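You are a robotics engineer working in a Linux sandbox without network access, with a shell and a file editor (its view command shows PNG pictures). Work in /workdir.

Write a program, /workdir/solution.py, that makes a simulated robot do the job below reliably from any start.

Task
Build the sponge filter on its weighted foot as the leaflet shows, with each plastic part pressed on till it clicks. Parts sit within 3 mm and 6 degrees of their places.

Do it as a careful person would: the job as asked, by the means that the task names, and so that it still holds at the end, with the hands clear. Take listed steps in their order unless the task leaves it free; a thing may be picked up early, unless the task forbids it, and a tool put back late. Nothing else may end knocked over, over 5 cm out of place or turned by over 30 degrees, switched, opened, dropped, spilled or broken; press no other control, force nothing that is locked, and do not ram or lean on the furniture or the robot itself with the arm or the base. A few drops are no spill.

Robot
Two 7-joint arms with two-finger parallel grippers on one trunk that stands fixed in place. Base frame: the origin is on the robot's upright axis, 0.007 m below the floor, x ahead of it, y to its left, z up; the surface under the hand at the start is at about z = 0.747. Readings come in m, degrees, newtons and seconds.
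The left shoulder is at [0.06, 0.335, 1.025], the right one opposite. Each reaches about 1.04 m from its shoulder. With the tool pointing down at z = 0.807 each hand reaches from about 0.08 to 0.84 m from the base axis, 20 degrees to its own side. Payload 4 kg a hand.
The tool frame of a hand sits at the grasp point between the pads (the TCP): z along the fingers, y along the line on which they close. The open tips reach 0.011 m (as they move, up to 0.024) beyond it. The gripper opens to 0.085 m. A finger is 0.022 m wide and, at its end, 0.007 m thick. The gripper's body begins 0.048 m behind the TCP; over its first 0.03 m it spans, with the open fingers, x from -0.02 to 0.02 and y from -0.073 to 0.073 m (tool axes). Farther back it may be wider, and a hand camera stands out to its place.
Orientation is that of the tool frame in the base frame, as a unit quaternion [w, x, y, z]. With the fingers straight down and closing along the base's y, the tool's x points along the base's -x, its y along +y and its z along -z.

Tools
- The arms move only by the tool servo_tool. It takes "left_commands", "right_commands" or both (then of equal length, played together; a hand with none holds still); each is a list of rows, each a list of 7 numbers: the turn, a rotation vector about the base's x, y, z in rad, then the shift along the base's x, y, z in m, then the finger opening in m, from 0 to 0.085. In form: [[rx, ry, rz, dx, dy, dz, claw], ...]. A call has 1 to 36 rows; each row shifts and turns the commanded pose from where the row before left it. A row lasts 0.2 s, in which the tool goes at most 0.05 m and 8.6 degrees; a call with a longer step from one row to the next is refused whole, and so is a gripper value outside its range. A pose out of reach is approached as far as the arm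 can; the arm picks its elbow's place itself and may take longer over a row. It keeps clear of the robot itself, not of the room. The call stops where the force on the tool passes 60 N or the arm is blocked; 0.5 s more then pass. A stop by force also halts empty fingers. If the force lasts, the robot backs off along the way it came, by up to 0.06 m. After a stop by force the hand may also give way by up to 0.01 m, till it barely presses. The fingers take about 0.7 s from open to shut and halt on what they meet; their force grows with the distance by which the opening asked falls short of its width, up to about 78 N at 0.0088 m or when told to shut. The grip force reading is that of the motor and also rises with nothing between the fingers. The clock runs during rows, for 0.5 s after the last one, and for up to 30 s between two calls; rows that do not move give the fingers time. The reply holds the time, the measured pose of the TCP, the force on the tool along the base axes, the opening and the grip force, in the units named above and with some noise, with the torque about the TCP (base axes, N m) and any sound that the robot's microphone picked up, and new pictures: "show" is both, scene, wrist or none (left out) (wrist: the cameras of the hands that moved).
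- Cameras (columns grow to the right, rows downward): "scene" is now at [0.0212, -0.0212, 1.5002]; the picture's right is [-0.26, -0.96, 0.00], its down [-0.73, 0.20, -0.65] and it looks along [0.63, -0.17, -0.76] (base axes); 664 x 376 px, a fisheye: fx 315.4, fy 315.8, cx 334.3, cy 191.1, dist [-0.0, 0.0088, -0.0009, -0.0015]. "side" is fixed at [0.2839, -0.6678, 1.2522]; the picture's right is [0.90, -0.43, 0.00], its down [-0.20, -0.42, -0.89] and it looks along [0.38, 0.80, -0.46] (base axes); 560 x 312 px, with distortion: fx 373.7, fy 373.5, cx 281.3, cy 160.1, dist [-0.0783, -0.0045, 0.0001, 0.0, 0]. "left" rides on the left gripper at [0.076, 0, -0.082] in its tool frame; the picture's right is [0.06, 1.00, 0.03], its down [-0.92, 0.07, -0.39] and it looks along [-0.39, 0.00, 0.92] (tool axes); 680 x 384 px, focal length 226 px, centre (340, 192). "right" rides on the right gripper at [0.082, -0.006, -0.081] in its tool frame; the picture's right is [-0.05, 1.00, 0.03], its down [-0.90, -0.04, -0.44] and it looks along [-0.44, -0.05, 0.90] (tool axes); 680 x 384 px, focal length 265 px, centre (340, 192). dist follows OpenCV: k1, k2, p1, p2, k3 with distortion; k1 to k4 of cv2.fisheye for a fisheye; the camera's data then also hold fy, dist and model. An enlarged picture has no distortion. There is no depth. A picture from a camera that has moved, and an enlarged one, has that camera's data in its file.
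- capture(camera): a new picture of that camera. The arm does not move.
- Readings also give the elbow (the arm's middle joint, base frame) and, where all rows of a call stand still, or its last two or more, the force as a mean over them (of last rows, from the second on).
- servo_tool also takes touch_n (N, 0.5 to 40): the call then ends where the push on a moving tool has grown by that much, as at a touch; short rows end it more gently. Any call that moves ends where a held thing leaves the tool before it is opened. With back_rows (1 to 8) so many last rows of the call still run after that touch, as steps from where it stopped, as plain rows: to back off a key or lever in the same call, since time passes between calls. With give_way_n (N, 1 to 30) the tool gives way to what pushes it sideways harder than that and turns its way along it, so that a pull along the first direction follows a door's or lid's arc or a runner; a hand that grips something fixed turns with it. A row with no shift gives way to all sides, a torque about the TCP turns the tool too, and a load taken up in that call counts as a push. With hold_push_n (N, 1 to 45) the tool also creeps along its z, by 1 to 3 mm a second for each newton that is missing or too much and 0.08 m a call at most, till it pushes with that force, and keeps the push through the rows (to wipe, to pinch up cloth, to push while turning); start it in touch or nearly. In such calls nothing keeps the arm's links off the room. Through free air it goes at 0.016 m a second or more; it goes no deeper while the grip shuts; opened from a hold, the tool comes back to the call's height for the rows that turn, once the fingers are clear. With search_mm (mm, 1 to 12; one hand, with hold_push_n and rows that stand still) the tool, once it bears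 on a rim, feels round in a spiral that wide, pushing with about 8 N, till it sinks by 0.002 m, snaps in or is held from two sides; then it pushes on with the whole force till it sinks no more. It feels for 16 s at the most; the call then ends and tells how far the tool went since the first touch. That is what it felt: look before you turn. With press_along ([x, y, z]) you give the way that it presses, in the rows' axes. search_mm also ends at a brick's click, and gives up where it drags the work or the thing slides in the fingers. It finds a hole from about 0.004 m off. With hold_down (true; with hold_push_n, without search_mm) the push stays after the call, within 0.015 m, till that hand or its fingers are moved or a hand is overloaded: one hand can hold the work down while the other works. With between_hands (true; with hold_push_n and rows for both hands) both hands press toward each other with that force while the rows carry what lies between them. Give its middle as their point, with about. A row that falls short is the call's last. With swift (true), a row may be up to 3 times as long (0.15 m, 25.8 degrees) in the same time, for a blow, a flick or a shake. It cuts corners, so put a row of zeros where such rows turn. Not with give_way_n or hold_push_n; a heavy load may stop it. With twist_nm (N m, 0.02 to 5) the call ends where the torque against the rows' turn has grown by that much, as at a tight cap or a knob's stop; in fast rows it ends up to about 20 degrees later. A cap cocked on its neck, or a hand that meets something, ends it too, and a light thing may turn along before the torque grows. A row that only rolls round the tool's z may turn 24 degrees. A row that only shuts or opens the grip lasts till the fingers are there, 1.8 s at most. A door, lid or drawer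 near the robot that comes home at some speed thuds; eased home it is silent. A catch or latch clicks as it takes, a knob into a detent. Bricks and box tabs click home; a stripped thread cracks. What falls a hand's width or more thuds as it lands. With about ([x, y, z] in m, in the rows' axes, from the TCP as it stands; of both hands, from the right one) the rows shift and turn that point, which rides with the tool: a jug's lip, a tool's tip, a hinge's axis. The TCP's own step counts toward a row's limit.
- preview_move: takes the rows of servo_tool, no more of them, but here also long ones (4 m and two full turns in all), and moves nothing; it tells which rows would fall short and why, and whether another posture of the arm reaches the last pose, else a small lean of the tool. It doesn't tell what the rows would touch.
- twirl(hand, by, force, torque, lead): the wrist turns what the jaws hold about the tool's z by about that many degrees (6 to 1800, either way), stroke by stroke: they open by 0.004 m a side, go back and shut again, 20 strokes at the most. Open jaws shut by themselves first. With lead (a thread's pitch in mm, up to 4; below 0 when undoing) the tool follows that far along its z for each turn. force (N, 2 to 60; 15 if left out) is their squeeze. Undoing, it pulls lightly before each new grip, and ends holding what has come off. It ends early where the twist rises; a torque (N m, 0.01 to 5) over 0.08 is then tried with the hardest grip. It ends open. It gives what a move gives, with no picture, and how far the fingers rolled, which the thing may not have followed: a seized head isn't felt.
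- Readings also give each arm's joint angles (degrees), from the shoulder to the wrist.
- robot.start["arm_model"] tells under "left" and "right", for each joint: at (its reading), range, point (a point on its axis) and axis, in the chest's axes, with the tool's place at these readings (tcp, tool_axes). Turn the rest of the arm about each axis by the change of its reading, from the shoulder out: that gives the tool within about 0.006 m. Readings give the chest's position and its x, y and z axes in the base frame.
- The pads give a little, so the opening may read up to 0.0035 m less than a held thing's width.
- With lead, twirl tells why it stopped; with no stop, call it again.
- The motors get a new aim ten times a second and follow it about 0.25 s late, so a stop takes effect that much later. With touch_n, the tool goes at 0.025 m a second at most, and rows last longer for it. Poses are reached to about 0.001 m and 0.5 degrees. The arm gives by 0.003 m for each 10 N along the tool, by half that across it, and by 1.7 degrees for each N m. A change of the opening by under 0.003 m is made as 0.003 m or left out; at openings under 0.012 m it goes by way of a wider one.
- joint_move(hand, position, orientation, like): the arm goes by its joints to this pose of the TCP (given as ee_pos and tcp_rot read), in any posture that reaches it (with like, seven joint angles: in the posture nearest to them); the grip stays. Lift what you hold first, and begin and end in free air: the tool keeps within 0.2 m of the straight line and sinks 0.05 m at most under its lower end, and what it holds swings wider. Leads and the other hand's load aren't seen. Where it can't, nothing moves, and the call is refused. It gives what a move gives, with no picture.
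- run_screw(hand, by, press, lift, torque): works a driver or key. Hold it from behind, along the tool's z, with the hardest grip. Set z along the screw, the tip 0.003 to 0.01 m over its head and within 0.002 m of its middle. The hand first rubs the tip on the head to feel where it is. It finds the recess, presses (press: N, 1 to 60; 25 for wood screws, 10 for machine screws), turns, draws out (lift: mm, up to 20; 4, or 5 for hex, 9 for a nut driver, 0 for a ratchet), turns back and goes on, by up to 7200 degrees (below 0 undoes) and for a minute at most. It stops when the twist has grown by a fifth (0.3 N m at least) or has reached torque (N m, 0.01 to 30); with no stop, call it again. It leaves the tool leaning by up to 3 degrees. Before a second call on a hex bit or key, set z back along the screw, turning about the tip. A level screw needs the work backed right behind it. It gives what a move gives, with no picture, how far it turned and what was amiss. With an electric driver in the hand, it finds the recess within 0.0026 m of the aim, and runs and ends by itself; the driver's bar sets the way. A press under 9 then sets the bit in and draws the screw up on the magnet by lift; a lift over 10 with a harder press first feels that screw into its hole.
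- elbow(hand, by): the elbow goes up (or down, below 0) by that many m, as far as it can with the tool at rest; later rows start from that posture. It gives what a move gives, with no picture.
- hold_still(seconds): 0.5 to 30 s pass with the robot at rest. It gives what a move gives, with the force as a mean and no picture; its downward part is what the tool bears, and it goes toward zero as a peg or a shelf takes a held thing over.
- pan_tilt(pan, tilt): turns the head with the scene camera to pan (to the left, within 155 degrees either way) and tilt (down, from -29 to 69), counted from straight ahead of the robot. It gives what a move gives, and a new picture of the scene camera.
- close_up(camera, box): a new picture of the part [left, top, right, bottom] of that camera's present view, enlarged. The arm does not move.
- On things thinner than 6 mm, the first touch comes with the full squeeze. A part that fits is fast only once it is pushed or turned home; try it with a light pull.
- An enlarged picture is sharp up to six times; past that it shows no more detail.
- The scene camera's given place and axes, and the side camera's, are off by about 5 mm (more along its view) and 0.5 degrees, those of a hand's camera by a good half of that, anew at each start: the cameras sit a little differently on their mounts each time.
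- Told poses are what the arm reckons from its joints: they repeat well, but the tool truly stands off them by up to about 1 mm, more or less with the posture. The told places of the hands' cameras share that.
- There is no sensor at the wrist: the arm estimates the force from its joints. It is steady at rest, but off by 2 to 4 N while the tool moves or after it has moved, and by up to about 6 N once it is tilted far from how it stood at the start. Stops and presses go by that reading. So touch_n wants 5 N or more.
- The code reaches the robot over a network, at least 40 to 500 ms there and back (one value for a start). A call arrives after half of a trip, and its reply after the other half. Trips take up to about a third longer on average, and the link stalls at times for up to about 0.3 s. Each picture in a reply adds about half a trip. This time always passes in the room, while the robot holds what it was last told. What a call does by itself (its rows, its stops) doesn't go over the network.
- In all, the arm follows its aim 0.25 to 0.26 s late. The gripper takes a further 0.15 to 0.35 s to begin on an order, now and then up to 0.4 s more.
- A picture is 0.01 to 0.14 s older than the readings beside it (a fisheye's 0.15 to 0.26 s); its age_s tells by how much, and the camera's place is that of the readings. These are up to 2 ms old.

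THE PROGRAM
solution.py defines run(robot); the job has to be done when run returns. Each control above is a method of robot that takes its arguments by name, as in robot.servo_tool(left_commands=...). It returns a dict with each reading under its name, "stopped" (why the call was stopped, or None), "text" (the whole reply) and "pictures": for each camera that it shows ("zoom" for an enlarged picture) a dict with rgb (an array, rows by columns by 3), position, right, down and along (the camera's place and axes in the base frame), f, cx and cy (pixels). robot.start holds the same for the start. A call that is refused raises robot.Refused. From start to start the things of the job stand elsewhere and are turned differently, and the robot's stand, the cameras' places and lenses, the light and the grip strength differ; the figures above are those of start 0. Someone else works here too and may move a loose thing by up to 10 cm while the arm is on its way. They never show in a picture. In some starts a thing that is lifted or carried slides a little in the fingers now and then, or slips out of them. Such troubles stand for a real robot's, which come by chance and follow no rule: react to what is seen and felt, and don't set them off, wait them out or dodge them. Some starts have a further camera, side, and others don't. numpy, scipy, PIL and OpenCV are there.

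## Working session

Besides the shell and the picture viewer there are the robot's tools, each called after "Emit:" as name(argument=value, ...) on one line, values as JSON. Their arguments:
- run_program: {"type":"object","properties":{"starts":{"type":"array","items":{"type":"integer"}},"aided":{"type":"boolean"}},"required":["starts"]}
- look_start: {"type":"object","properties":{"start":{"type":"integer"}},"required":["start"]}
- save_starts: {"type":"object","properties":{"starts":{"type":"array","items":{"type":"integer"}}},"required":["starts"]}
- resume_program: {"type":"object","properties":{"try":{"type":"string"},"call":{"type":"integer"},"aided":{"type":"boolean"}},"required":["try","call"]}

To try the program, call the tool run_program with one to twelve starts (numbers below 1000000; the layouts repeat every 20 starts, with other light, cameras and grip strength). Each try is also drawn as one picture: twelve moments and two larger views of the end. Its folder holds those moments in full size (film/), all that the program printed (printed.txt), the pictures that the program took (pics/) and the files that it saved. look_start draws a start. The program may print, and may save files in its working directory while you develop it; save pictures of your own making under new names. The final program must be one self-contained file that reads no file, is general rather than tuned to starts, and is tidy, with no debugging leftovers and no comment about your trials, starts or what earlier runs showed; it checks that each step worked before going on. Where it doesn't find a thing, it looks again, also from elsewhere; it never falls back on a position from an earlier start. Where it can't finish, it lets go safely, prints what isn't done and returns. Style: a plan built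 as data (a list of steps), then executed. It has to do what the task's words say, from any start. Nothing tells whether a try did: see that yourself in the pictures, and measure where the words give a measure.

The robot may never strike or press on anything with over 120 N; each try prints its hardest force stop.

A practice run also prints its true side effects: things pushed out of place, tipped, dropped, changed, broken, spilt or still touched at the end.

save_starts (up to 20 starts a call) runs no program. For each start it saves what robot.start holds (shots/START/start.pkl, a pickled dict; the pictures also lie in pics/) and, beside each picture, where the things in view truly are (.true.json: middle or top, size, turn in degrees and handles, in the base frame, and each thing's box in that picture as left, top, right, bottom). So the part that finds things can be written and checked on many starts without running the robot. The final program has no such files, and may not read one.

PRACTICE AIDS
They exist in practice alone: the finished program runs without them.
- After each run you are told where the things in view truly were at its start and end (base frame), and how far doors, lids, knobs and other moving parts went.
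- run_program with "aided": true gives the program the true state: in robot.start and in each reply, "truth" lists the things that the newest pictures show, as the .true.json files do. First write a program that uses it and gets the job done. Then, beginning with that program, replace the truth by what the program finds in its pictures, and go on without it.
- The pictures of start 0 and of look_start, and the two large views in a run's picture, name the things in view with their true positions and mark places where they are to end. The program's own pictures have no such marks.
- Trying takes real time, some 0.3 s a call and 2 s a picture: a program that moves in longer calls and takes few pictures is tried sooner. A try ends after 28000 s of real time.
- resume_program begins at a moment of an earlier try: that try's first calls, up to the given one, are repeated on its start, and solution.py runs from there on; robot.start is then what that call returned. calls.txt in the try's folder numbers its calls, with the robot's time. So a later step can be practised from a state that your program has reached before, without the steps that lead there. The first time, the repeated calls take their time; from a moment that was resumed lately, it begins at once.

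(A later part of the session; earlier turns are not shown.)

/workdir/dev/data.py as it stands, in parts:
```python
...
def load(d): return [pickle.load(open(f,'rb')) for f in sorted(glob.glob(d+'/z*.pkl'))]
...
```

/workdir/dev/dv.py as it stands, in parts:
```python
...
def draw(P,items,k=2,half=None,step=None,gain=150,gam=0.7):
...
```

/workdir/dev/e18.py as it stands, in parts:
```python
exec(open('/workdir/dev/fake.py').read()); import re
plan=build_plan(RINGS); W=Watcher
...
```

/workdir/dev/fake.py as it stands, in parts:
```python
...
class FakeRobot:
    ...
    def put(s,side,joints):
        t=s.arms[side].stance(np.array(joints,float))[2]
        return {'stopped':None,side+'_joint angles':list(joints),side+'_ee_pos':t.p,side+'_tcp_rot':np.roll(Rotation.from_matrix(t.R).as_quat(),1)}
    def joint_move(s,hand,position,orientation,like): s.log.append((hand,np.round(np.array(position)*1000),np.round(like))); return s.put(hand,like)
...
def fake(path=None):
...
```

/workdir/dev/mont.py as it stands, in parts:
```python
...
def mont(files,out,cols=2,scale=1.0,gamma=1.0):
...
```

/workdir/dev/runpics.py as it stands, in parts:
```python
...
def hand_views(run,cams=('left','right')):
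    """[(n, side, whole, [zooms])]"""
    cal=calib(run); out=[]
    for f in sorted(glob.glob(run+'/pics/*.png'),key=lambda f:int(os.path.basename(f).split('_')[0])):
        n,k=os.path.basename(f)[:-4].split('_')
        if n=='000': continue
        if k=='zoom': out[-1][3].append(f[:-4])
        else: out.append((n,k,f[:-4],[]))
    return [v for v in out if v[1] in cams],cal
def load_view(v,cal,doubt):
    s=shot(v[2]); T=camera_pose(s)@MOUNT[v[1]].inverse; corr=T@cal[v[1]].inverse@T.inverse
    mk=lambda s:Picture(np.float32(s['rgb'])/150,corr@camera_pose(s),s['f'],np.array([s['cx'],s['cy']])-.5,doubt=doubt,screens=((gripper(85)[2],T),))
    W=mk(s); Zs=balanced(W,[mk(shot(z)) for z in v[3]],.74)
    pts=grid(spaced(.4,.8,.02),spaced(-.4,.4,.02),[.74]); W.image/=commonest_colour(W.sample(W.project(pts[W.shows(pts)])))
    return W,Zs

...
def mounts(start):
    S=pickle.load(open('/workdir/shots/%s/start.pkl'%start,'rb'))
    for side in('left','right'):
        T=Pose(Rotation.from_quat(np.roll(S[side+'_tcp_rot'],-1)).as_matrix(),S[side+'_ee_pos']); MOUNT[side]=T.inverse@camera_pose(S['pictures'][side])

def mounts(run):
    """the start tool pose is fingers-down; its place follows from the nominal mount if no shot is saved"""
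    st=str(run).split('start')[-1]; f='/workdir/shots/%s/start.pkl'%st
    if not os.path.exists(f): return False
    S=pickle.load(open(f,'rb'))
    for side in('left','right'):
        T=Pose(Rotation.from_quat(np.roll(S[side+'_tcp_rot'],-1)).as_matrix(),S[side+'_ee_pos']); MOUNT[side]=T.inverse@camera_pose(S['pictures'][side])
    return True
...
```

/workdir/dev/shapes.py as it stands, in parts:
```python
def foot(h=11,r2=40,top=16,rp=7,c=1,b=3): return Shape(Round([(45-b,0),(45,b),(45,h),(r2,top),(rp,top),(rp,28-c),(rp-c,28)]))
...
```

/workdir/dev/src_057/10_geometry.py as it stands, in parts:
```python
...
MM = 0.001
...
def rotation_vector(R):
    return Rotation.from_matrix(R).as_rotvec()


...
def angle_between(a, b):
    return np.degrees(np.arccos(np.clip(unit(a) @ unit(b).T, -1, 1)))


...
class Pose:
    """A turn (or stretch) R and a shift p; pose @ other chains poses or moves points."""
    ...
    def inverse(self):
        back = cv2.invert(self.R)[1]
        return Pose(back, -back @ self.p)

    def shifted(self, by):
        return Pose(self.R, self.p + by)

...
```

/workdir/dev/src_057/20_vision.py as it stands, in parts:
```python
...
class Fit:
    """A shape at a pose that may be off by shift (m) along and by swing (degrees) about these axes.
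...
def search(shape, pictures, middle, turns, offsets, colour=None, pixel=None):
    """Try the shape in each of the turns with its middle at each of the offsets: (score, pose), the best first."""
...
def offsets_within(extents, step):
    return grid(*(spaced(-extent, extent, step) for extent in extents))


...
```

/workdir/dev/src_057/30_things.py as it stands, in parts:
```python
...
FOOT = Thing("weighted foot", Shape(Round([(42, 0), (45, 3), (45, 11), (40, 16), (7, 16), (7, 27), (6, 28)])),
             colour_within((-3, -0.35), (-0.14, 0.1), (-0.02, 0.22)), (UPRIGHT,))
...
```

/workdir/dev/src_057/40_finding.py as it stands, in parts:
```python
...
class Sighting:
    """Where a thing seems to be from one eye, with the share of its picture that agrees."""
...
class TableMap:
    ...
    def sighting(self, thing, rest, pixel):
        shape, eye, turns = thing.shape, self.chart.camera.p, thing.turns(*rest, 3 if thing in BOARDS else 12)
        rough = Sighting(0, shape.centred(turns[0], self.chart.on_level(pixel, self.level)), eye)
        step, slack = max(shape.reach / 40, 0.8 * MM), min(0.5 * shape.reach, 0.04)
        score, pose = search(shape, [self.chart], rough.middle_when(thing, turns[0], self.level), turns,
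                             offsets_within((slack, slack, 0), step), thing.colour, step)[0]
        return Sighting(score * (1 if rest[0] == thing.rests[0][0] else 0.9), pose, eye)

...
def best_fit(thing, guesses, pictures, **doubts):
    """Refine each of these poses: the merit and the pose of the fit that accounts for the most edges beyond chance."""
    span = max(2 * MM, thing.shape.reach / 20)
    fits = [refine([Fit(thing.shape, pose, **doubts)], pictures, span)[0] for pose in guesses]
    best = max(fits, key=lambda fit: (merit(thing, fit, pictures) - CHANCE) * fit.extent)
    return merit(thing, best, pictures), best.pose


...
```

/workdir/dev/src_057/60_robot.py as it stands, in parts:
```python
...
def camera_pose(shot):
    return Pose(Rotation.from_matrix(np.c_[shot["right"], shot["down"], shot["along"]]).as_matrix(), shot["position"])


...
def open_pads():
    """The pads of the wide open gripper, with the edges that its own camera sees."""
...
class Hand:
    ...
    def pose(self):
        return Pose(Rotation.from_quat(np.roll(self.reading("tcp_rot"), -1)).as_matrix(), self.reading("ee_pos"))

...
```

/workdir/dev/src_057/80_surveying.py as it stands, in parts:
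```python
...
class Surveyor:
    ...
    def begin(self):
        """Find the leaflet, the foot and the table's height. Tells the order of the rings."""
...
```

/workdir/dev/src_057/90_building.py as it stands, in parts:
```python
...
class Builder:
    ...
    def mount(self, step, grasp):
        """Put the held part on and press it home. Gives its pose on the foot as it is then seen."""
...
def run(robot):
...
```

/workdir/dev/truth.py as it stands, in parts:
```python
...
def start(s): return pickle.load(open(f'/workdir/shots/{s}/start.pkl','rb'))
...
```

View /workdir/v/m.png

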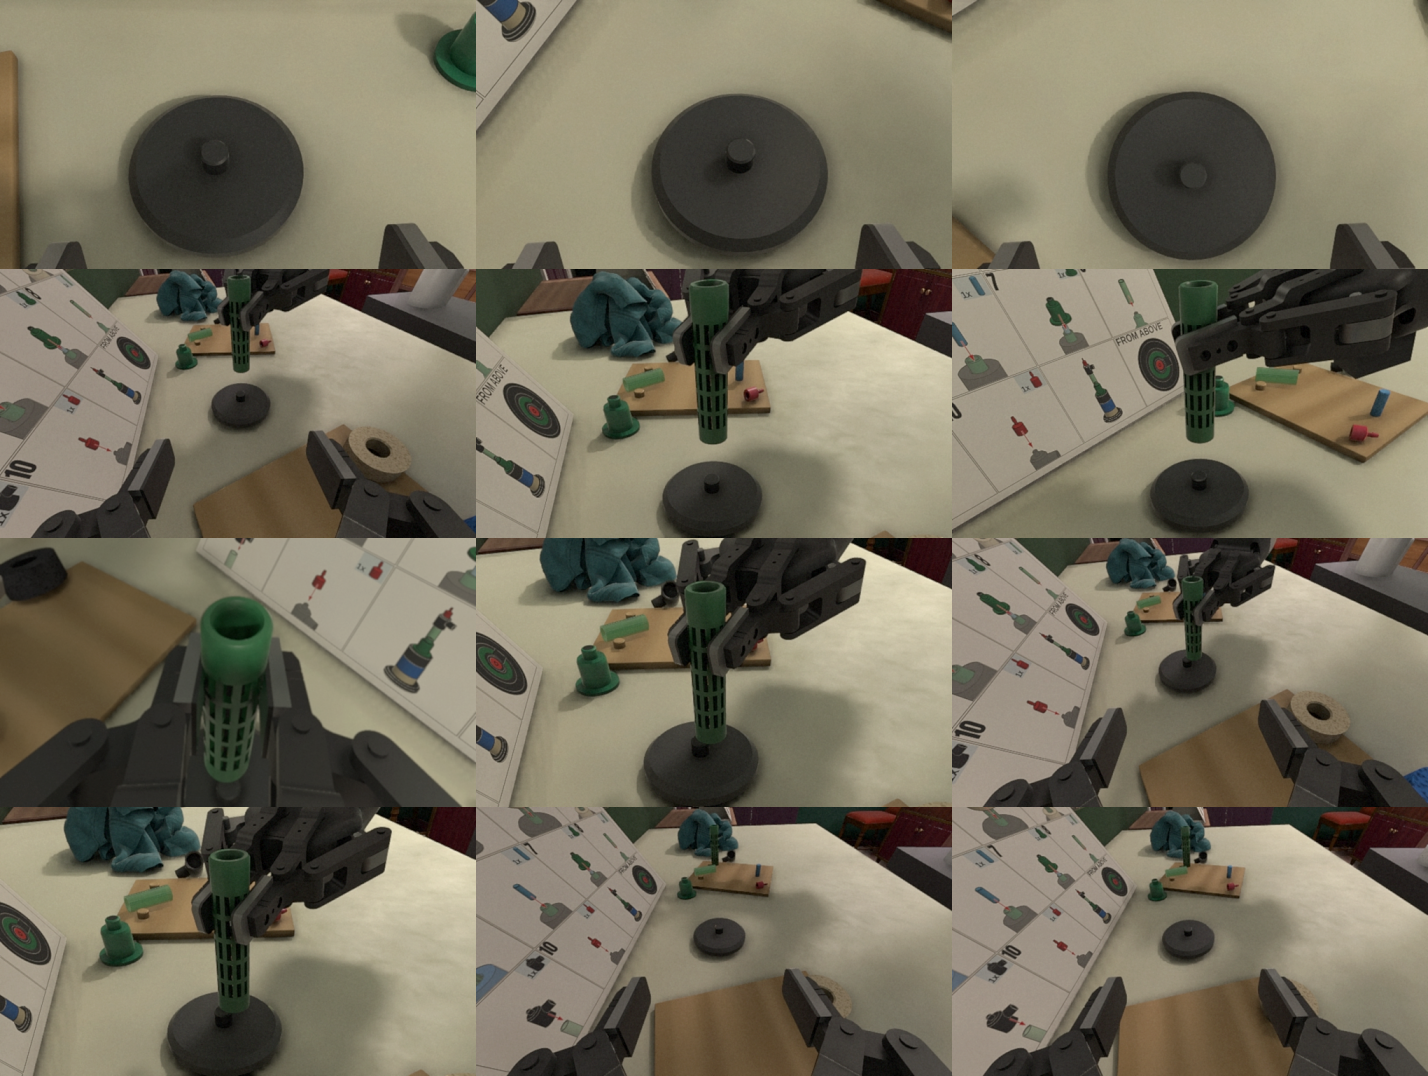

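Emit:
save_starts(starts=[351,345,352,358,348])

```text
shots/351: start.pkl, pics/000_scene.true.json, pics/000_right.true.json, pics/000_left.true.json, pics/000_side.true.json
shots/345: start.pkl, pics/000_scene.true.json, pics/000_right.true.json, pics/000_left.true.json, pics/000_side.true.json
shots/352: start.pkl, pics/000_scene.true.json, pics/000_right.true.json, pics/000_left.true.json, pics/000_side.true.json
shots/358: start.pkl, pics/000_scene.true.json, pics/000_right.true.json, pics/000_left.true.json, pics/000_side.true.json
shots/348: start.pkl, pics/000_scene.true.json, pics/000_right.true.json, pics/000_left.true.json, pics/000_side.true.json
```

```bash
cd /workdir && cat dev/dv.py | head -30; cat dev/src/40_finding.py | sed -n 95,185p
```

```text
import sys,glob,pickle,time; sys.path.insert(0,'/workdir/dev')
for f in sorted(glob.glob('/workdir/dev/src/*.py')): exec(compile(open(f).read(),f,'exec'))
from data import *; from mont import mont
np.set_printoptions(precision=2,suppress=True,linewidth=200)
def pic(p,fix=None,white=None):
    cam=Pose(Rotation.from_matrix(np.c_[p['right'],p['down'],p['along']]).as_matrix(),p['position'])
    if fix is not None:
        T=Pose(p['tcp'][1],p['tcp'][0]); cam=T@fix@T.inverse@cam
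    return Picture((p['rgb']/(150. if white is None else white)).astype('f'),cam,p['f'],np.array((p['cx']-.5,p['cy']-.5)),fisheye=p.get('dist') if p.get('model')=='fisheye' else None)
def draw(P,items,k=2,half=None,step=None,gain=150,gam=0.7):
    im=cv2.resize((255*np.clip(P.image*gain/255,0,1)**gam).astype('uint8')[...,::-1],None,fx=k,fy=k,interpolation=cv2.INTER_CUBIC if k>=1 else cv2.INTER_AREA)
    for s,pose in items:
        _,px,_=P.outline(s,pose,step or 5/k/P.scale(pose@s.middle))
        for u in px: cv2.circle(im,tuple(np.round(((u+.5)*k-.5)*16).astype(int)),10,(255,0,255),-1,cv2.LINE_AA,4)
    if half:
        s,pose=items[0]; c=P.project(pose@s.middle)*k
        im=cv2.getRectSubPix(im,(2*half,2*half),tuple(map(float,c)))
    return im
import os
if os.path.exists('/workdir/v/a.png'): os.remove('/workdir/v/a.png')

NAMES={'weighted filter foot':FOOT,**{p.name:p for p in PARTS[1:]}}
def balanced(F,Ps,level):
    pts=grid(spaced(.4,.8,.02),spaced(-.5,.4,.02),[level]); pts=pts[F.shows(pts)]
    F=replace(F,image=F.image/commonest_colour(F.sample(F.project(pts))))
    for P in Ps:
        uv=grid(np.arange(10,P.size[0]-10,12),np.arange(10,P.size[1]-10,12))
        P.image*=np.median(F.sample(F.project(P.camera.p+P.ray(uv)))/(P.sample(uv)+1e-3),0)
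    return Ps
        score = attrgetter("score")
        found = [max((self.sighting(thing, rest, 2 * spot) for rest in thing.rests), key=score) for spot in spots]
        return sorted(found, key=score, reverse=True)

    def sighting(self, thing, rest, pixel):
        shape, eye, turns = thing.shape, self.chart.camera.p, thing.turns(*rest, 3 if thing in BOARDS else 12)
        rough = Sighting(0, shape.centred(turns[0], self.chart.on_level(pixel, self.level)), eye)
        step, slack = max(shape.reach / 40, 0.8 * MM), min(0.5 * shape.reach, 0.04)
        score, pose = search(shape, [self.chart], rough.middle_when(thing, turns[0], self.level), turns,
                             offsets_within((slack, slack, 0), step), thing.colour, step)[0]
        return Sighting(score * (1 if rest[0] == thing.rests[0][0] else 0.9), pose, eye)

    def bare_points(self):
        """Points of the table with nothing round them."""
        bare = np.linalg.norm(tones(blurred(self.chart.image, 2)) / (0.5, 0.1, 0.1), axis=2) < 1
        return self.points[::20, ::20][depth_in(np.pad((bare & self.open)[:-1], ((0, 1), (0, 0))))[::20, ::20] > 25]

    def clutter(self):
        """Points that cover all else of some size on the table, each thing taken for a heap."""
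        odd = np.linalg.norm(tones(blurred(self.chart.image, 2)) / (1.1, 0.25, 0.25), axis=2) > 1
        heaps = grown(np.uint8(depth_in(odd & self.open) > 12), 12)
        heights = np.minimum(15 + 1.5 * depth_in(heaps), 110) * MM
        return (self.points + heights[..., None] * Z)[::6, ::6][heaps[::6, ::6] > 0]


def colour_share(thing, pose, pictures):
    shares = [thing.colour(picture.sample(pixels)) for picture in pictures
              if len(pixels := picture.surface(thing.shape, pose))]
    return np.concatenate([[0.0], *shares]).mean()


def merit(thing, fit, pictures):
    """How well edges and colour bear a fit out, from 0 to 1."""
    return fit.support * (0.7 + 0.3 * colour_share(thing, fit.pose, pictures))


CHANCE, LIKELY, SURE, CERTAIN = 0.25, 0.3, 0.4, 0.64
ON_THE_LEVEL = {"shift": np.array([0.02, 0.02, 0.0001]), "swing": np.array([0.03, 0.03, 10])}


def best_poses(hits, count):
    return [pose for _, pose in sorted(hits, key=first, reverse=True)[:count]]


def best_fit(thing, guesses, pictures, **doubts):
    """Refine each of these poses: the merit and the pose of the fit that accounts for the most edges beyond chance."""
    span = max(2 * MM, thing.shape.reach / 20)
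    fits = [refine([Fit(thing.shape, pose, **doubts)], pictures, span)[0] for pose in guesses]
    best = max(fits, key=lambda fit: (merit(thing, fit, pictures) - CHANCE) * fit.extent)
    return merit(thing, best, pictures), best.pose


def measured_pose(thing, sighting, pictures, level):
    """The merit and the pose of the thing's best fit, about where it was sighted, in pictures from several places."""
    slack, step, doubts = (0.035, 0.035, 0.02) if thing is FOOT else (0.018, 0.018, 0.012), 12, {}
    if thing in BOARDS:
        slack, step, doubts = (0.02, 0.02, 0), 3, ON_THE_LEVEL
    offsets = offsets_within(slack, max(thing.shape.reach / 28, 0.8 * MM))
    best = -1, None
    for rests in (thing.rests, thing.leans):
        if rests and best[0] < 0.65:
            hits = []
            for turns in (thing.turns(*rest, step) for rest in rests):
                middle = sighting.middle_when(thing, turns[0], level)
                hits += search(thing.shape, pictures, middle, turns, offsets, thing.colour)[:2]
            best = max(best, best_fit(thing, best_poses(hits, 5), pictures, **doubts), key=first)
    if best[0] < 0.75:
        best = best_fit(thing, nudged(thing, best[1], pictures), pictures, **doubts)
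    return best[0], core_right_way_up(best[1], pictures) if thing is CORE else best[1]


def nudged(thing, pose, pictures):
    """Poses round this one, above all in the ways that the first two pictures hardly tell apart."""
    middle, step = pose @ thing.shape.middle, max(thing.shape.reach / 20, MM)
    yield from map(pose.shifted, offsets_within((1, 1, 0), 1) * step)
    if thing not in BOARDS:
        a, b = (unit(middle - picture.camera.p) for picture in pictures[:2])
        for angle, depth in grid((-12, -6, 0, 6, 12), (-2, 0, 2)):
            yield pose.turned(turn(unit(np.cross(a, b)), angle), middle).shifted(depth * step * unit(a + b))
        if not thing.round:
            yield from (pose @ Pose(turn(Z, spin)) for spin in range(20, 360, 20))


def core_right_way_up(pose, pictures):
    """The core's slots come nearer to its lower end than to its upper one."""
    def slots_near_lower_end(pose):
        points = pose @ np.vstack([circle(10.8 * MM, z * MM, 90) for z in (14, 16, 18)])
        return sum(np.abs(np.diff(picture.sample(picture.project(points))[:, 1]))
                   @ picture.behind((CORE.shape, pose)).shows(points)[1:] for picture in pictures)

    if pose.z[2] > 0.9:
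```

```bash
cd /workdir && cat > dev/replay.py <<'E'
"""Replay(run): a robot that serves a run's saved pictures in order"""
exec(open('/workdir/dev/fake.py').read())
import json
def shot(path):
    d=json.load(open(path+'.json')); d['rgb']=cv2.imread(path+'.png')[...,::-1]; return d
class Replay(FakeRobot):
    def __init__(s,run):
        s.start=pickle.load(open('/workdir/shots/%s/start.pkl'%run.split('start')[-1],'rb')); s.log=[]
        s.files=[f[:-4] for f in sorted(glob.glob(run+'/pics/*.png'),key=lambda f:int(os.path.basename(f).split('_')[0])) if '/000_' not in f]
        s.b=Builder(s); s.arms={h.side:h.arm for h in s.b.hands}; s.hands={h.side:h for h in s.b.hands}
    def next(s,kind):
        f=s.files.pop(0); assert f.endswith(kind),(f,kind); s.last=f; return {'pictures':{kind:shot(f)}}
    def joint_move(s,hand,position,orientation,like):
        r=s.put(hand,like); f=next((f for f in s.files if f.endswith(hand)),None)
        if f:
            T=camera_pose(json.load(open(f+'.json')))@s.hands[hand].mount.inverse
            if np.linalg.norm(T.p-position)<.004: r.update({hand+'_ee_pos':T.p,hand+'_tcp_rot':np.roll(Rotation.from_matrix(T.R).as_quat(),1)})
        return r
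    def capture(s,camera): return s.next(camera)
    def close_up(s,camera,box): return s.next('zoom')
    def pan_tilt(s,pan,tilt): return s.next('scene')
E
cat > dev/e20.py <<'E'
exec(open('/workdir/dev/replay.py').read())
r=Replay(sys.argv[1]); b=r.b
mp=measured_pose
def measured_pose(thing,sighting,pictures,level):
    o=mp(thing,sighting,pictures,level); print(thing.name,len(pictures),'%.2f'%o[0],o[1].p/MM,'tilt %.1f'%angle_between(Z,o[1].z),'sighting',sighting.pose.p/MM,level); return o
b.surveyor.begin()
for h in b.hands: print(h.side,h.camera_error.p/MM,np.degrees(rotation_vector(h.camera_error.R)))
print(b.scene.foot.p/MM,b.surveyor.head_correction.p/MM)
E
python3 dev/e20.py runs/058_start351
```

```text
weighted foot 2 0.43 [700.2  38.8 746.1] tilt 1.6 sighting [718.5  26.9 740. ] 0.74
weighted foot 3 0.41 [697.   38.9 748.2] tilt 2.5 sighting [718.5  26.9 740. ] 0.74
left [-0.9  4.4 -2.5] [-0.1 -0.2 -0. ]
right [-1.9 -4.5  1.5] [-0.3 -0.1 -0.2]
[697.   38.9 748.2] [-13.9  12.3   0. ]
```

```bash
cd /workdir && cat dev/src/20_vision.py
```

```text
# ---------------------------------------------------------------- pictures and model fitting

EDGE_CONTRAST = 0.035


@dataclass
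class Picture:
    """A picture in which the table is about (1, 1, 1).

    Screens are (shape, pose) of what may be in the way; doubt is how far off the camera's place may be.
    """

    image: np.ndarray
    camera: Pose
    f: float
    centre: np.ndarray
    screens: tuple = ()
    doubt: float = 0.01 * MM
    fisheye: list = None

    @property
    def size(self):
        return np.array(self.image.shape[1::-1])

    def behind(self, *screens):
        return replace(self, screens=(*self.screens, *screens))

    def shifted(self, by):
        """The picture as if the camera, and all that is in its way, stood elsewhere."""
        return replace(self, camera=self.camera.shifted(by),
                       screens=[(shape, pose.shifted(by)) for shape, pose in self.screens])

    def project(self, points):
        q = (points - self.camera.p) @ self.camera.R
        flat = q[..., :2] / np.maximum(q[..., 2:], 0.005)
        if self.fisheye is not None:
            angle = np.arctan(np.linalg.norm(flat, axis=-1, keepdims=True))
            flat = unit(flat) * angle * np.polyval([*self.fisheye[::-1], 1], angle ** 2)
        return self.f * flat + self.centre

    def ray(self, pixels):
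        q = (np.asarray(pixels) - self.centre) / self.f
        return q @ self.camera.R[:, :2].T + self.camera.z

    def on_level(self, pixels, z):
        ray = self.ray(pixels)
        return self.camera.p + ray * (z - self.camera.p[2]) / ray[..., 2:]

    def scale(self, point):
        """Pixels to a metre at this point."""
        return self.f / ((point - self.camera.p) @ self.camera.z)

    def firmness(self, point):
        """The inverse covariance of the camera's place, which is least sure along the view of this point."""
        ray = unit(point - self.camera.p)
        return (np.eye(3) - 0.9 * np.outer(ray, ray)) / self.doubt ** 2

    def shows(self, points):
        pixels = self.project(points)
        seen = ((pixels > 3) & (pixels < self.size - 4)).all(1)
        for shape, pose in self.screens:
            seen &= ~shape.hides(pose, self.camera.p, points)
        return seen

    def sample(self, pixels):
        u, v = np.atleast_2d(*np.moveaxis(pixels.astype(np.float32), -1, 0))
        colours = cv2.remap(self.image, u, v, cv2.INTER_LINEAR, borderMode=cv2.BORDER_REPLICATE)
        return colours.reshape(pixels.shape[:-1] + self.image.shape[2:])

    def window(self, point, half, pixel):
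        """The square of this half width round a point, resampled to this pixel size (both in m)."""
        shrink = pixel * self.scale(point)
        count = int(2 * half / pixel) | 1
        corner = self.project(point) - shrink * (count // 2)
        image = cv2.GaussianBlur(self.image, (0, 0), 0.4 * shrink) if shrink > 1.3 else self.image
        image = cv2.warpAffine(image, np.c_[shrink * np.eye(2), corner], (count, count),
                               flags=cv2.INTER_LINEAR | cv2.WARP_INVERSE_MAP, borderMode=cv2.BORDER_REPLICATE)
        return replace(self, image=image, f=self.f / shrink, centre=(self.centre - corner) / shrink)

    def silhouette(self, shape, pose):
        mask = np.zeros(self.image.shape[:2], np.uint8)
        for hull in shape.hulls:
            pixels = np.round(np.clip(self.project(pose @ hull), -2e4, 2e4) * 16).astype(np.int32)
            cv2.fillConvexPoly(mask, cv2.convexHull(pixels), 1, shift=4)
        return mask

    def outline(self, shape, pose, step):
        """The points of the shape's visible edges, their pixels and the edges' normals in the picture."""
        points, tangents = shape.edges(pose, self.camera.p, step)
        seen = self.shows(points)
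        points, tangents = points[seen], tangents[seen]
        pixels = self.project(points)
        along = unit(self.project(points + 0.1 * MM * tangents) - pixels)
        return points, pixels, np.c_[-along[:, 1], along[:, 0]]

    def surface(self, shape, pose):
        """Pixels spread over what can be seen of the shape."""
        points = pose @ thinned(shape.skin, 701)
        return self.project(points[self.behind((shape, pose)).shows(points)])

    def nearest_edges(self, pixels, normals, span):
        """For each pixel, the offset along its normal to the likeliest edge within the span, and how sure that is."""
        offsets = np.arange(-np.ceil(span) - 2, np.ceil(span) + 2.1, 0.5)
        line = pixels[:, None] + offsets[:, None] * normals[:, None]
        along = np.c_[normals[:, 1], -normals[:, 0]][:, None]
        colours = np.mean([self.sample(line + k * along) for k in (-2, -1, 0, 1, 2)], 0)
        slope = np.linalg.norm(colours[:, 3:] - colours[:, :-3], axis=2)
        contrast = (slope / (np.linalg.norm(colours[:, 3:] + colours[:, :-3], axis=2) / 2 + 0.3))[:, 1:-1]
        before, here, after = slope[:, :-2], slope[:, 1:-1], slope[:, 2:]
        place = (offsets[1:-4] + 0.75) + 0.25 * (after - before) / np.maximum(2 * here - before - after, 1e-6)
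        sure = contrast ** 2 / (contrast ** 2 + EDGE_CONTRAST ** 2) * (here >= before) * (here > after)
        place = np.where(sure > 0, place, 0)
        best = np.arange(len(pixels)), (sure * contrast ** 0.3 * np.exp(-(place / span) ** 2)).argmax(1)
        return place[best], sure[best]


@dataclass
class Fit:
    """A shape at a pose that may be off by shift (m) along and by swing (degrees) about these axes.

    Once it is refined, extent is how many points of its edges are in view, and support the share of them that show.
    """

    shape: Shape
    pose: Pose
    shift: object = 0.02
    swing: object = 30
    axes: np.ndarray = field(default_factory=lambda: np.eye(3))
    support: float = 0.0
    extent: int = 0

    @property
    def middle(self):
        return self.pose @ self.shape.middle

    @property
    def firmness(self):
        frame = np.kron(np.eye(2), self.axes)
        return frame / np.r_[np.radians(self.swing) * np.ones(3), self.shift * np.ones(3)] ** 2 @ frame.T


def refine(guesses, pictures, span=2 * MM):
    """Fit the guesses to the edges in the pictures, which may each slide by about their doubt."""
    fits = [replace(guess) for guess in guesses]
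    prior = block_diag(*(fit.firmness for fit in fits), *(picture.firmness(fits[0].middle) for picture in pictures))
    state = np.zeros(len(prior))
    for share in (1, 1, 0.7, 0.5, 0.35, 0.25, 0, 0, 0):
        normal, right = prior.copy(), -prior @ state
        for i, fit in enumerate(fits):
            met = [[0.0] * 3]
            for k, picture in enumerate(pictures):
                columns = np.r_[6 * i + np.arange(6), 6 * len(fits) + 3 * k + np.arange(3)]
                slide = state[columns[6:]]
                others = [(other.shape, other.pose.shifted(slide)) for other in fits if other is not fit]
                scale = picture.scale(fit.middle)
                points, pixels, normals = picture.behind(*others).outline(fit.shape, fit.pose.shifted(slide), 5 / scale)
                if len(points) < 8:
                    continue
                reach = max(share * span * scale, 2.5)
                offsets, sure = picture.nearest_edges(pixels, normals, reach)
                lean = ((pixels - picture.centre) * normals).sum(1) / picture.f
                pull = (np.c_[normals, -lean] @ picture.camera.R.T) * picture.scale(points)[:, None]
                rows = np.c_[np.cross(points - fit.middle, pull), pull, pull]
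                weights = sure / (1 + (2.5 * offsets / reach) ** 2) ** 2 / reach ** 2
                normal[np.ix_(columns, columns)] += rows.T @ (rows * weights[:, None])
                right[columns] += rows.T @ (offsets * weights)
                met.append(sure * np.exp(-(offsets / max(1.2, 0.25 * MM * scale)) ** 2))
            fit.support, fit.extent = np.concatenate(met).mean(), sum(map(len, met))
        change = np.linalg.solve(normal, right)
        state += change
        for fit, (swing, shift) in zip(fits, change[:6 * len(fits)].reshape(-1, 2, 3)):
            fit.pose = fit.pose.turned(cv2.Rodrigues(swing)[0], fit.middle).shifted(shift)
    return fits


def blurred(image, sigma):
    return cv2.GaussianBlur(np.float32(image), (0, 0), sigma)


def grown(mask, pixels):
    return cv2.dilate(mask, cv2.getStructuringElement(cv2.MORPH_ELLIPSE, (2 * pixels + 1,) * 2))


def depth_in(mask):
    """How far each pixel lies inside the mask."""
    return cv2.distanceTransform(np.uint8(mask), cv2.DIST_L2, 5)


def edge_maps(image):
    """For each of eight directions of the normal, how much each pixel looks like such an edge."""
    image = blurred(image, 0.6)
    gx, gy = cv2.Sobel(image, -1, 1, 0, scale=1 / 8), cv2.Sobel(image, -1, 0, 1, scale=1 / 8)
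    xx, xy, yy = (gx * gx).sum(2), (gx * gy).sum(2), (gy * gy).sum(2)
    power = xx + yy + 1e-9
    sure = power / (power + (EDGE_CONTRAST * (np.linalg.norm(image, axis=2) + 0.3)) ** 2)
    angles = np.arange(8) * np.pi / 8
    return [blurred(sure * ((c * c * xx + 2 * c * s * xy + s * s * yy) / power) ** 4, 0.7)
            for c, s in zip(np.cos(angles), np.sin(angles))]


class Matcher:
    """Scores a shape in one picture for small offsets of its middle, by edges and by colour."""

    def __init__(self, shape, picture, middle, offsets, colour, pixel):
        self.shape, self.whole, self.middle, self.colour, self.pixel = shape, picture, middle, colour, pixel
        shifts = (picture.project(middle + offsets) - picture.project(middle)) / (pixel * picture.scale(middle))
        shifts = shifts.clip(-70, 70)
        self.slack = int(np.abs(shifts).max()) + 1
        self.shifts = tuple(np.round(shifts).astype(int).T[::-1] + self.slack)
        stretch = np.linalg.norm(picture.ray(picture.project(middle)))
        self.view = picture.window(middle, 1.3 * stretch * shape.reach + (self.slack + 7) * pixel, pixel)
        maps = edge_maps(self.view.image) + ([np.float32(colour(self.view.image))] if colour else [])
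        self.maps = np.lib.stride_tricks.sliding_window_view(np.array(maps), (2 * self.slack + 1,) * 2, (1, 2))

    def mean(self, channels, pixels):
        u, v = np.clip(np.round(pixels).astype(int) - self.slack, 0, self.maps.shape[1] - 1).T
        return self.maps[channels, v, u].sum(0) / (len(pixels) + 3)

    def colour_in(self, mask):
        pixels = thinned(np.argwhere(mask)[:, ::-1], 97)
        points = self.view.camera.p + self.view.ray(pixels) * self.view.f / self.view.scale(self.middle)
        return self.mean(8, pixels[self.whole.shows(points)])

    def scores(self, R):
        pose = self.shape.centred(R, self.middle)
        points, _, normals = self.whole.outline(self.shape, pose, 2.5 * self.pixel)
        channels = np.round(np.arctan2(normals[:, 1], normals[:, 0]) * 8 / np.pi).astype(int) % 8
        score = self.mean(channels, self.view.project(points))
        if self.colour:
            mask = self.view.silhouette(self.shape, pose)
            score = score + 0.6 * (self.colour_in(mask) - self.colour_in(grown(mask, 4) - grown(mask, 1)))
        return grown(score, round(self.whole.doubt / self.pixel))[self.shifts]


def search(shape, pictures, middle, turns, offsets, colour=None, pixel=None):
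    """Try the shape in each of the turns with its middle at each of the offsets: (score, pose), the best first."""
    matchers = [Matcher(shape, picture, middle, offsets, colour, pixel or shape.reach / 28) for picture in pictures]
    hits = []
    for R in turns:
        scores = np.mean([matcher.scores(R) for matcher in matchers], 0)
        hits.append((scores.max(), shape.centred(R, middle + offsets[scores == scores.max()].mean(0))))
    return sorted(hits, key=first, reverse=True)


def offsets_within(extents, step):
    return grid(*(spaced(-extent, extent, step) for extent in extents))


def tones(image):
    """Lightness, redness and blueness of each pixel, as logarithms; all three are 0 for the table."""
    r, g, b = np.moveaxis(np.log((image + 0.05) / 1.05), -1, 0)
    return np.stack([(r + g + b) / 3, r - g, b - g], -1)


def colour_within(lightness, redness, blueness):
    """A function that tells, from 0 to 1, how well pixels keep within these ranges of tones."""
    low, high = np.float32([lightness, redness, blueness]).T

    def likeness(image):
        seen = tones(image)
        beyond = np.maximum(low - seen, seen - high).clip(0) / np.float32([0.2, 0.06, 0.06])
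        return np.exp(-(beyond ** 2).sum(-1))

    return likeness


def commonest_colour(colours):
    """The colour round which most of these colours lie."""
    spread = tones(colours / np.median(colours)) / (0.25, 0.05, 0.05)
    near = np.linalg.norm(thinned(spread, 150)[:, None] - spread, axis=2) < 1.5
    return np.median(colours[near[near.sum(1).argmax()]], 0) + 1e-3
```

```bash
cd /workdir && cat > dev/e21.py <<'E'
exec(open('/workdir/dev/replay.py').read())
r=Replay(sys.argv[1]); b=r.b; K={}
mp=measured_pose
def measured_pose(thing,sighting,pictures,level):
    o=mp(thing,sighting,pictures,level); K['foot']=(pictures,o[1]); return o
rf=refine
def refine(fits,pictures,*a,**k):
    o=rf(fits,pictures,*a,**k)
    if r.last.endswith('006_zoom'): K['pads']=pictures; K['T']=b.hands[0].pose; print('  pad fit',(K['T'].inverse@o[0].pose).p/MM,'%.2f'%o[0].support)
    return o
b.surveyor.begin()
P,pose=K['foot']
for dz in range(-4,12,2):
    f=rf([Fit(FOOT.shape,Pose(p=(.7,.037,.741+dz*MM)))],P,2*MM)[0]; print(dz,f.pose.p/MM,'%.1f %.2f'%(angle_between(Z,f.pose.z),f.support))
for p in P:
    f=max((rf([Fit(FOOT.shape,Pose(p=(.7,.037,.741)).shifted(o),swing=.1)],[p],4*MM)[0] for o in offsets_within((.004,.004,0),.004)),key=lambda f:f.support); print('single',f.pose.p/MM,'%.2f'%f.support,p.camera.p/MM)
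mont([draw(p,[(open_pads(),K['T']@b.hands[0].camera_error)],1) for p in K['pads']]+[draw(p,[(FOOT.shape,pose)],1) for p in P],'v/m.png',2)
E
python3 dev/e21.py runs/058_start351; grep -h "measured weighted" runs/057*/log.txt runs/048*/log.txt | cut -c1-90
```

```text
  pad fit [-0.9  4.4  1. ] 0.84
  pad fit [-0.9  4.4 -5.4] 0.87
  pad fit [-0.9  4.4 -1.2] 0.85
  pad fit [-0.9  4.4 -2.5] 0.96
  pad fit [-0.9  4.4 -4.4] 0.88
  pad fit [-0.9  4.4 -6.6] 0.86
  pad fit [-0.9  4.4 -5.4] 0.87
  pad fit [-0.9  4.4 -4.4] 0.88
  pad fit [-0.9  4.4 -3.4] 0.88
  pad fit [-0.9  4.4 -2.5] 0.96
  pad fit [-0.9  4.4 -1.7] 0.86
  pad fit [-0.9  4.4 -0.6] 0.85
  pad fit [-0.9  4.4  0.5] 0.84
  pad fit [-0.9  4.4  1.5] 0.83
-4 [699.2  36.8 741. ] 0.1 0.84
-2 [699.2  36.9 741. ] 0.1 0.84
0 [699.2  36.9 741. ] 0.1 0.84
2 [699.3  36.9 741.4] 0.1 0.71
4 [699.5  37.2 742.7] 0.1 0.66
6 [699.7  36.8 745.9] 0.2 0.39
8 [700.   36.7 748.2] 0.5 0.38
10 [700.1  36.7 749.9] 0.3 0.35
single [699.2  36.7 740.7] 0.82 [609.5  14.1 942.8]
single [699.8  36.8 740.9] 0.85 [668.9 125.5 942. ]
single [698.8  37.  741.1] 0.83 [702.9  41.6 971. ]
  56.8  measured weighted foot 0.64  3.0s d002
  64.3  measured weighted foot 0.74  4.6s d003
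  64.7  measured weighted foot 0.80  2.9s d002
  65.5  measured weighted foot 0.83  0.2s d002
  67.2  measured weighted foot 0.82  0.2s d002
  55.7  measured weighted foot 0.72  3.0s d002
  55.1  measured weighted foot 0.82  3.2s d002
  57.2  measured weighted foot 0.76  0.2s d002
  63.2  measured weighted foot 0.80  0.2s d002
  55.0  measured weighted foot 0.82  0.2s d002
  54.0  measured weighted foot 0.78  0.2s d002
  55.9  measured weighted foot 0.79  0.2s d002
  70.0  measured weighted foot 0.83  0.2s d002
  60.4  measured weighted foot 0.79 err[-0.1  0.5  0.3] tilt 0.1/0 0.2s d002
  57.3  measured weighted foot 0.79 err[ 1.5 -0.5 -0.1] tilt 0.1/0 0.2s d002
  56.8  measured weighted foot 0.87 err[-0.   0.2  0.3] tilt 0.0/0 0.2s d002
  56.2  measured weighted foot 0.78 err[-0.4 -0.6  0.3] tilt 0.1/0 3.0s d002
  59.2  measured weighted foot 0.83 err[ 0.1  0.2 -1. ] tilt 0.0/0 0.2s d002
  58.2  measured weighted foot 0.73 err[-0.6  0.2 -0.2] tilt 0.2/0 3.3s d002
  61.2  measured weighted foot 0.80 err[-0.6  0.2 -0.4] tilt 0.0/0 0.2s d002
  53.7  measured weighted foot 0.81 err[0.3 0.6 1.2] tilt 0.0/0 0.2s d002
  55.4  measured weighted foot 0.84 err[ 0.3  1.5 -0.3] tilt 0.1/0 3.1s d002
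  53.7  measured weighted foot 0.75 err[ 0.3  0.1 -0.9] tilt 0.1/0 0.2s d002
  54.4  measured weighted foot 0.84 err[-0.   0.   0.1] tilt 0.1/0 3.1s d002
  58.8  measured weighted foot 0.27 NONE 3.0s d002
  93.3  measured weighted foot 0.75 err[ 1.1  0.2 -0.1] tilt 0.2/0 2.8s d004
```

View /workdir/v/m.png

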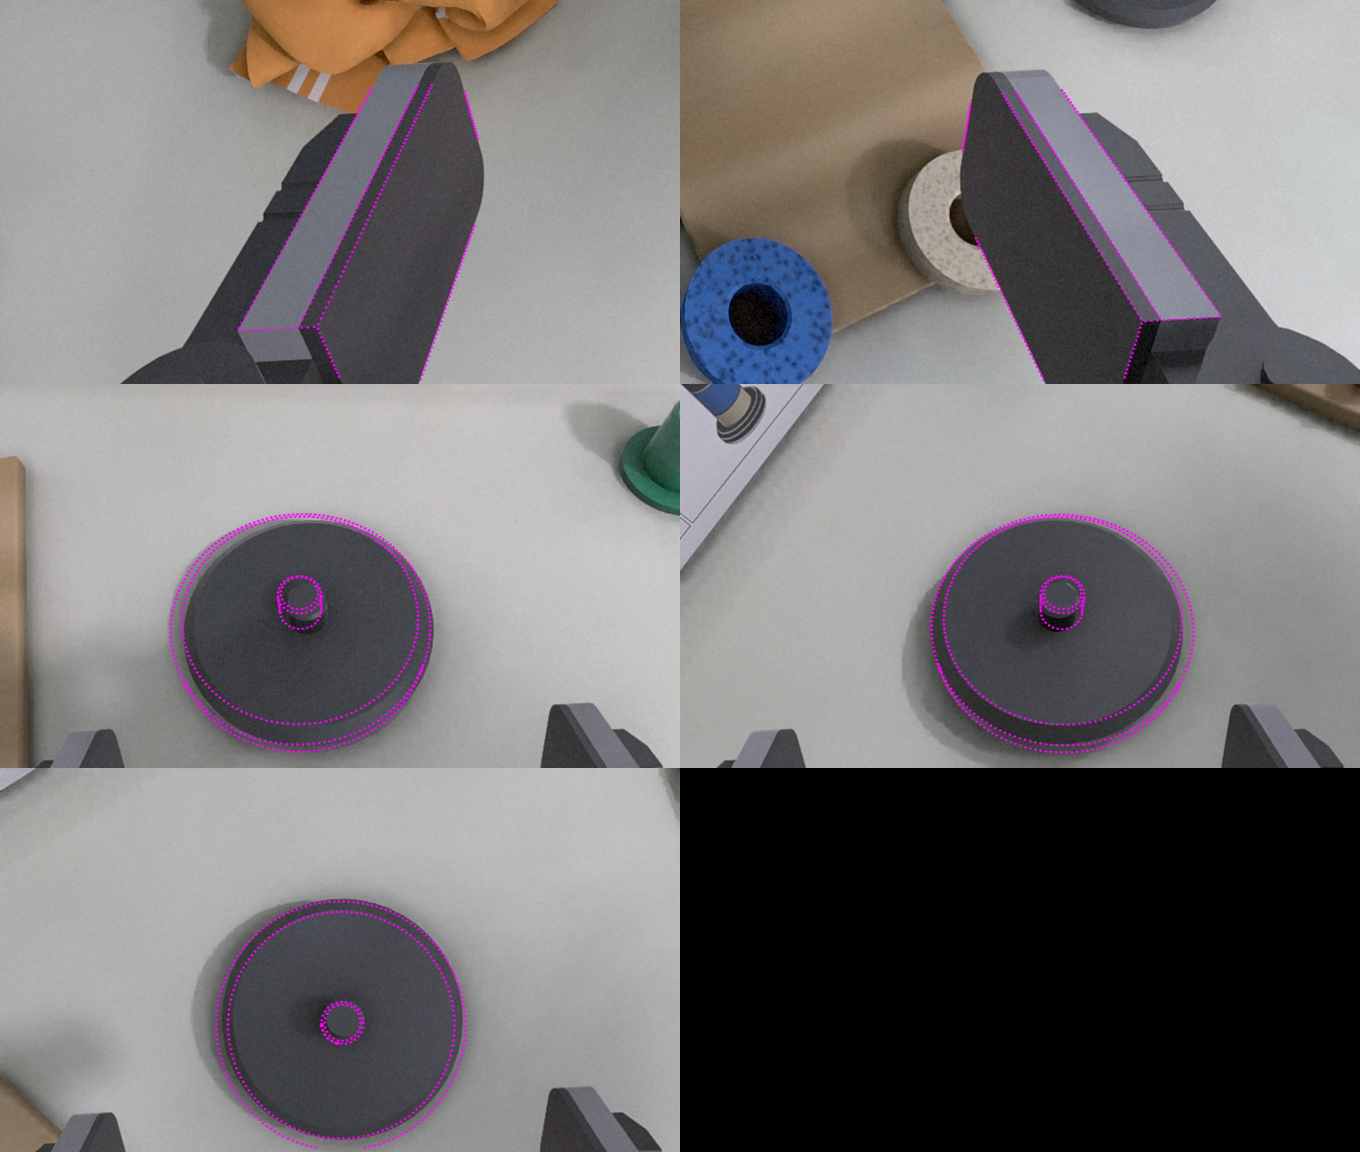

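```bash
cd /workdir && cat > dev/e22.py <<'E'
"""foot measurement under rough sightings, on the pictures of earlier runs"""
exec(open('/workdir/dev/runpics.py').read())
rng=np.random.default_rng(int(sys.argv[1])); bad=n=0; t=time.time()
runs=sorted(glob.glob('runs/057_*')+glob.glob('runs/048_*')+glob.glob('runs/040_*')+glob.glob('runs/034_*'))[int(sys.argv[1])::2]
for run in runs:
    mounts(run); V,cal=hand_views(run); P=[load_view(v,cal,1.5*MM)[1][0] for v in V[2:4]]
    m=re.search(r'follow True \[(.*?)\]',open(run+'/log.txt').read()); true=np.array(m[1].split(),float)*MM
    a,b_=[p.camera.p for p in P]; 
    ref=max((best_fit(FOOT,[Pose(p=true+dz*MM*Z)],P) for dz in(-2,-1,0,1,2)),key=first); out=[]
    if ref[0]<.5: print(run[5:],'skip'); continue
    for k in range(5):
        s=Sighting(1,Pose(p=true+rng.normal(0,1,3).clip(-2,2)*(.011,.011,0)),np.array([.02,0,1.5]))
        sure,pose=measured_pose(FOOT,s,P,true[2]+rng.uniform(-.012,.012)); e=np.linalg.norm(pose.p-ref[1].p)/MM
        n+=1; bad+=e>1.5
        if e>.6 or sure<ref[0]-.1: out.append('%.2f/%.1f'%(sure,e))
    if out or ref[0]<.72: print(run[5:],'ref %.2f'%ref[0],*out)
print('bad',bad,'of',n,'%.0fs'%(time.time()-t))
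E
export OMP_NUM_THREADS=1; (timeout 560 python3 dev/e22.py 0 > v/a0.txt 2>&1 & timeout 560 python3 dev/e22.py 1 > v/a1.txt 2>&1; wait); cat v/a0.txt v/a1.txt
```

```text
034_start34 ref 0.82 0.62/1.8 0.22/7.6 0.48/4.1
040_start22 ref 0.64 0.79/1.0 0.65/1.2 0.78/0.9 0.64/1.2
040_start53 ref 0.82 0.28/13.3
057_start325 ref 0.87 0.70/2.2 0.65/0.9
057_start333 ref 0.72
057_start335 ref 0.76 0.37/4.0
057_start337 ref 0.83 0.25/16.2 0.25/16.1
bad 8 of 115 138s
034_start25 ref 0.71
034_start35 ref 0.83 0.71/1.0
040_start52 ref 0.79 0.53/2.8
048_start74 ref 0.75 0.29/7.6
048_start77 skip
057_start334 skip
bad 2 of 105 132s
```

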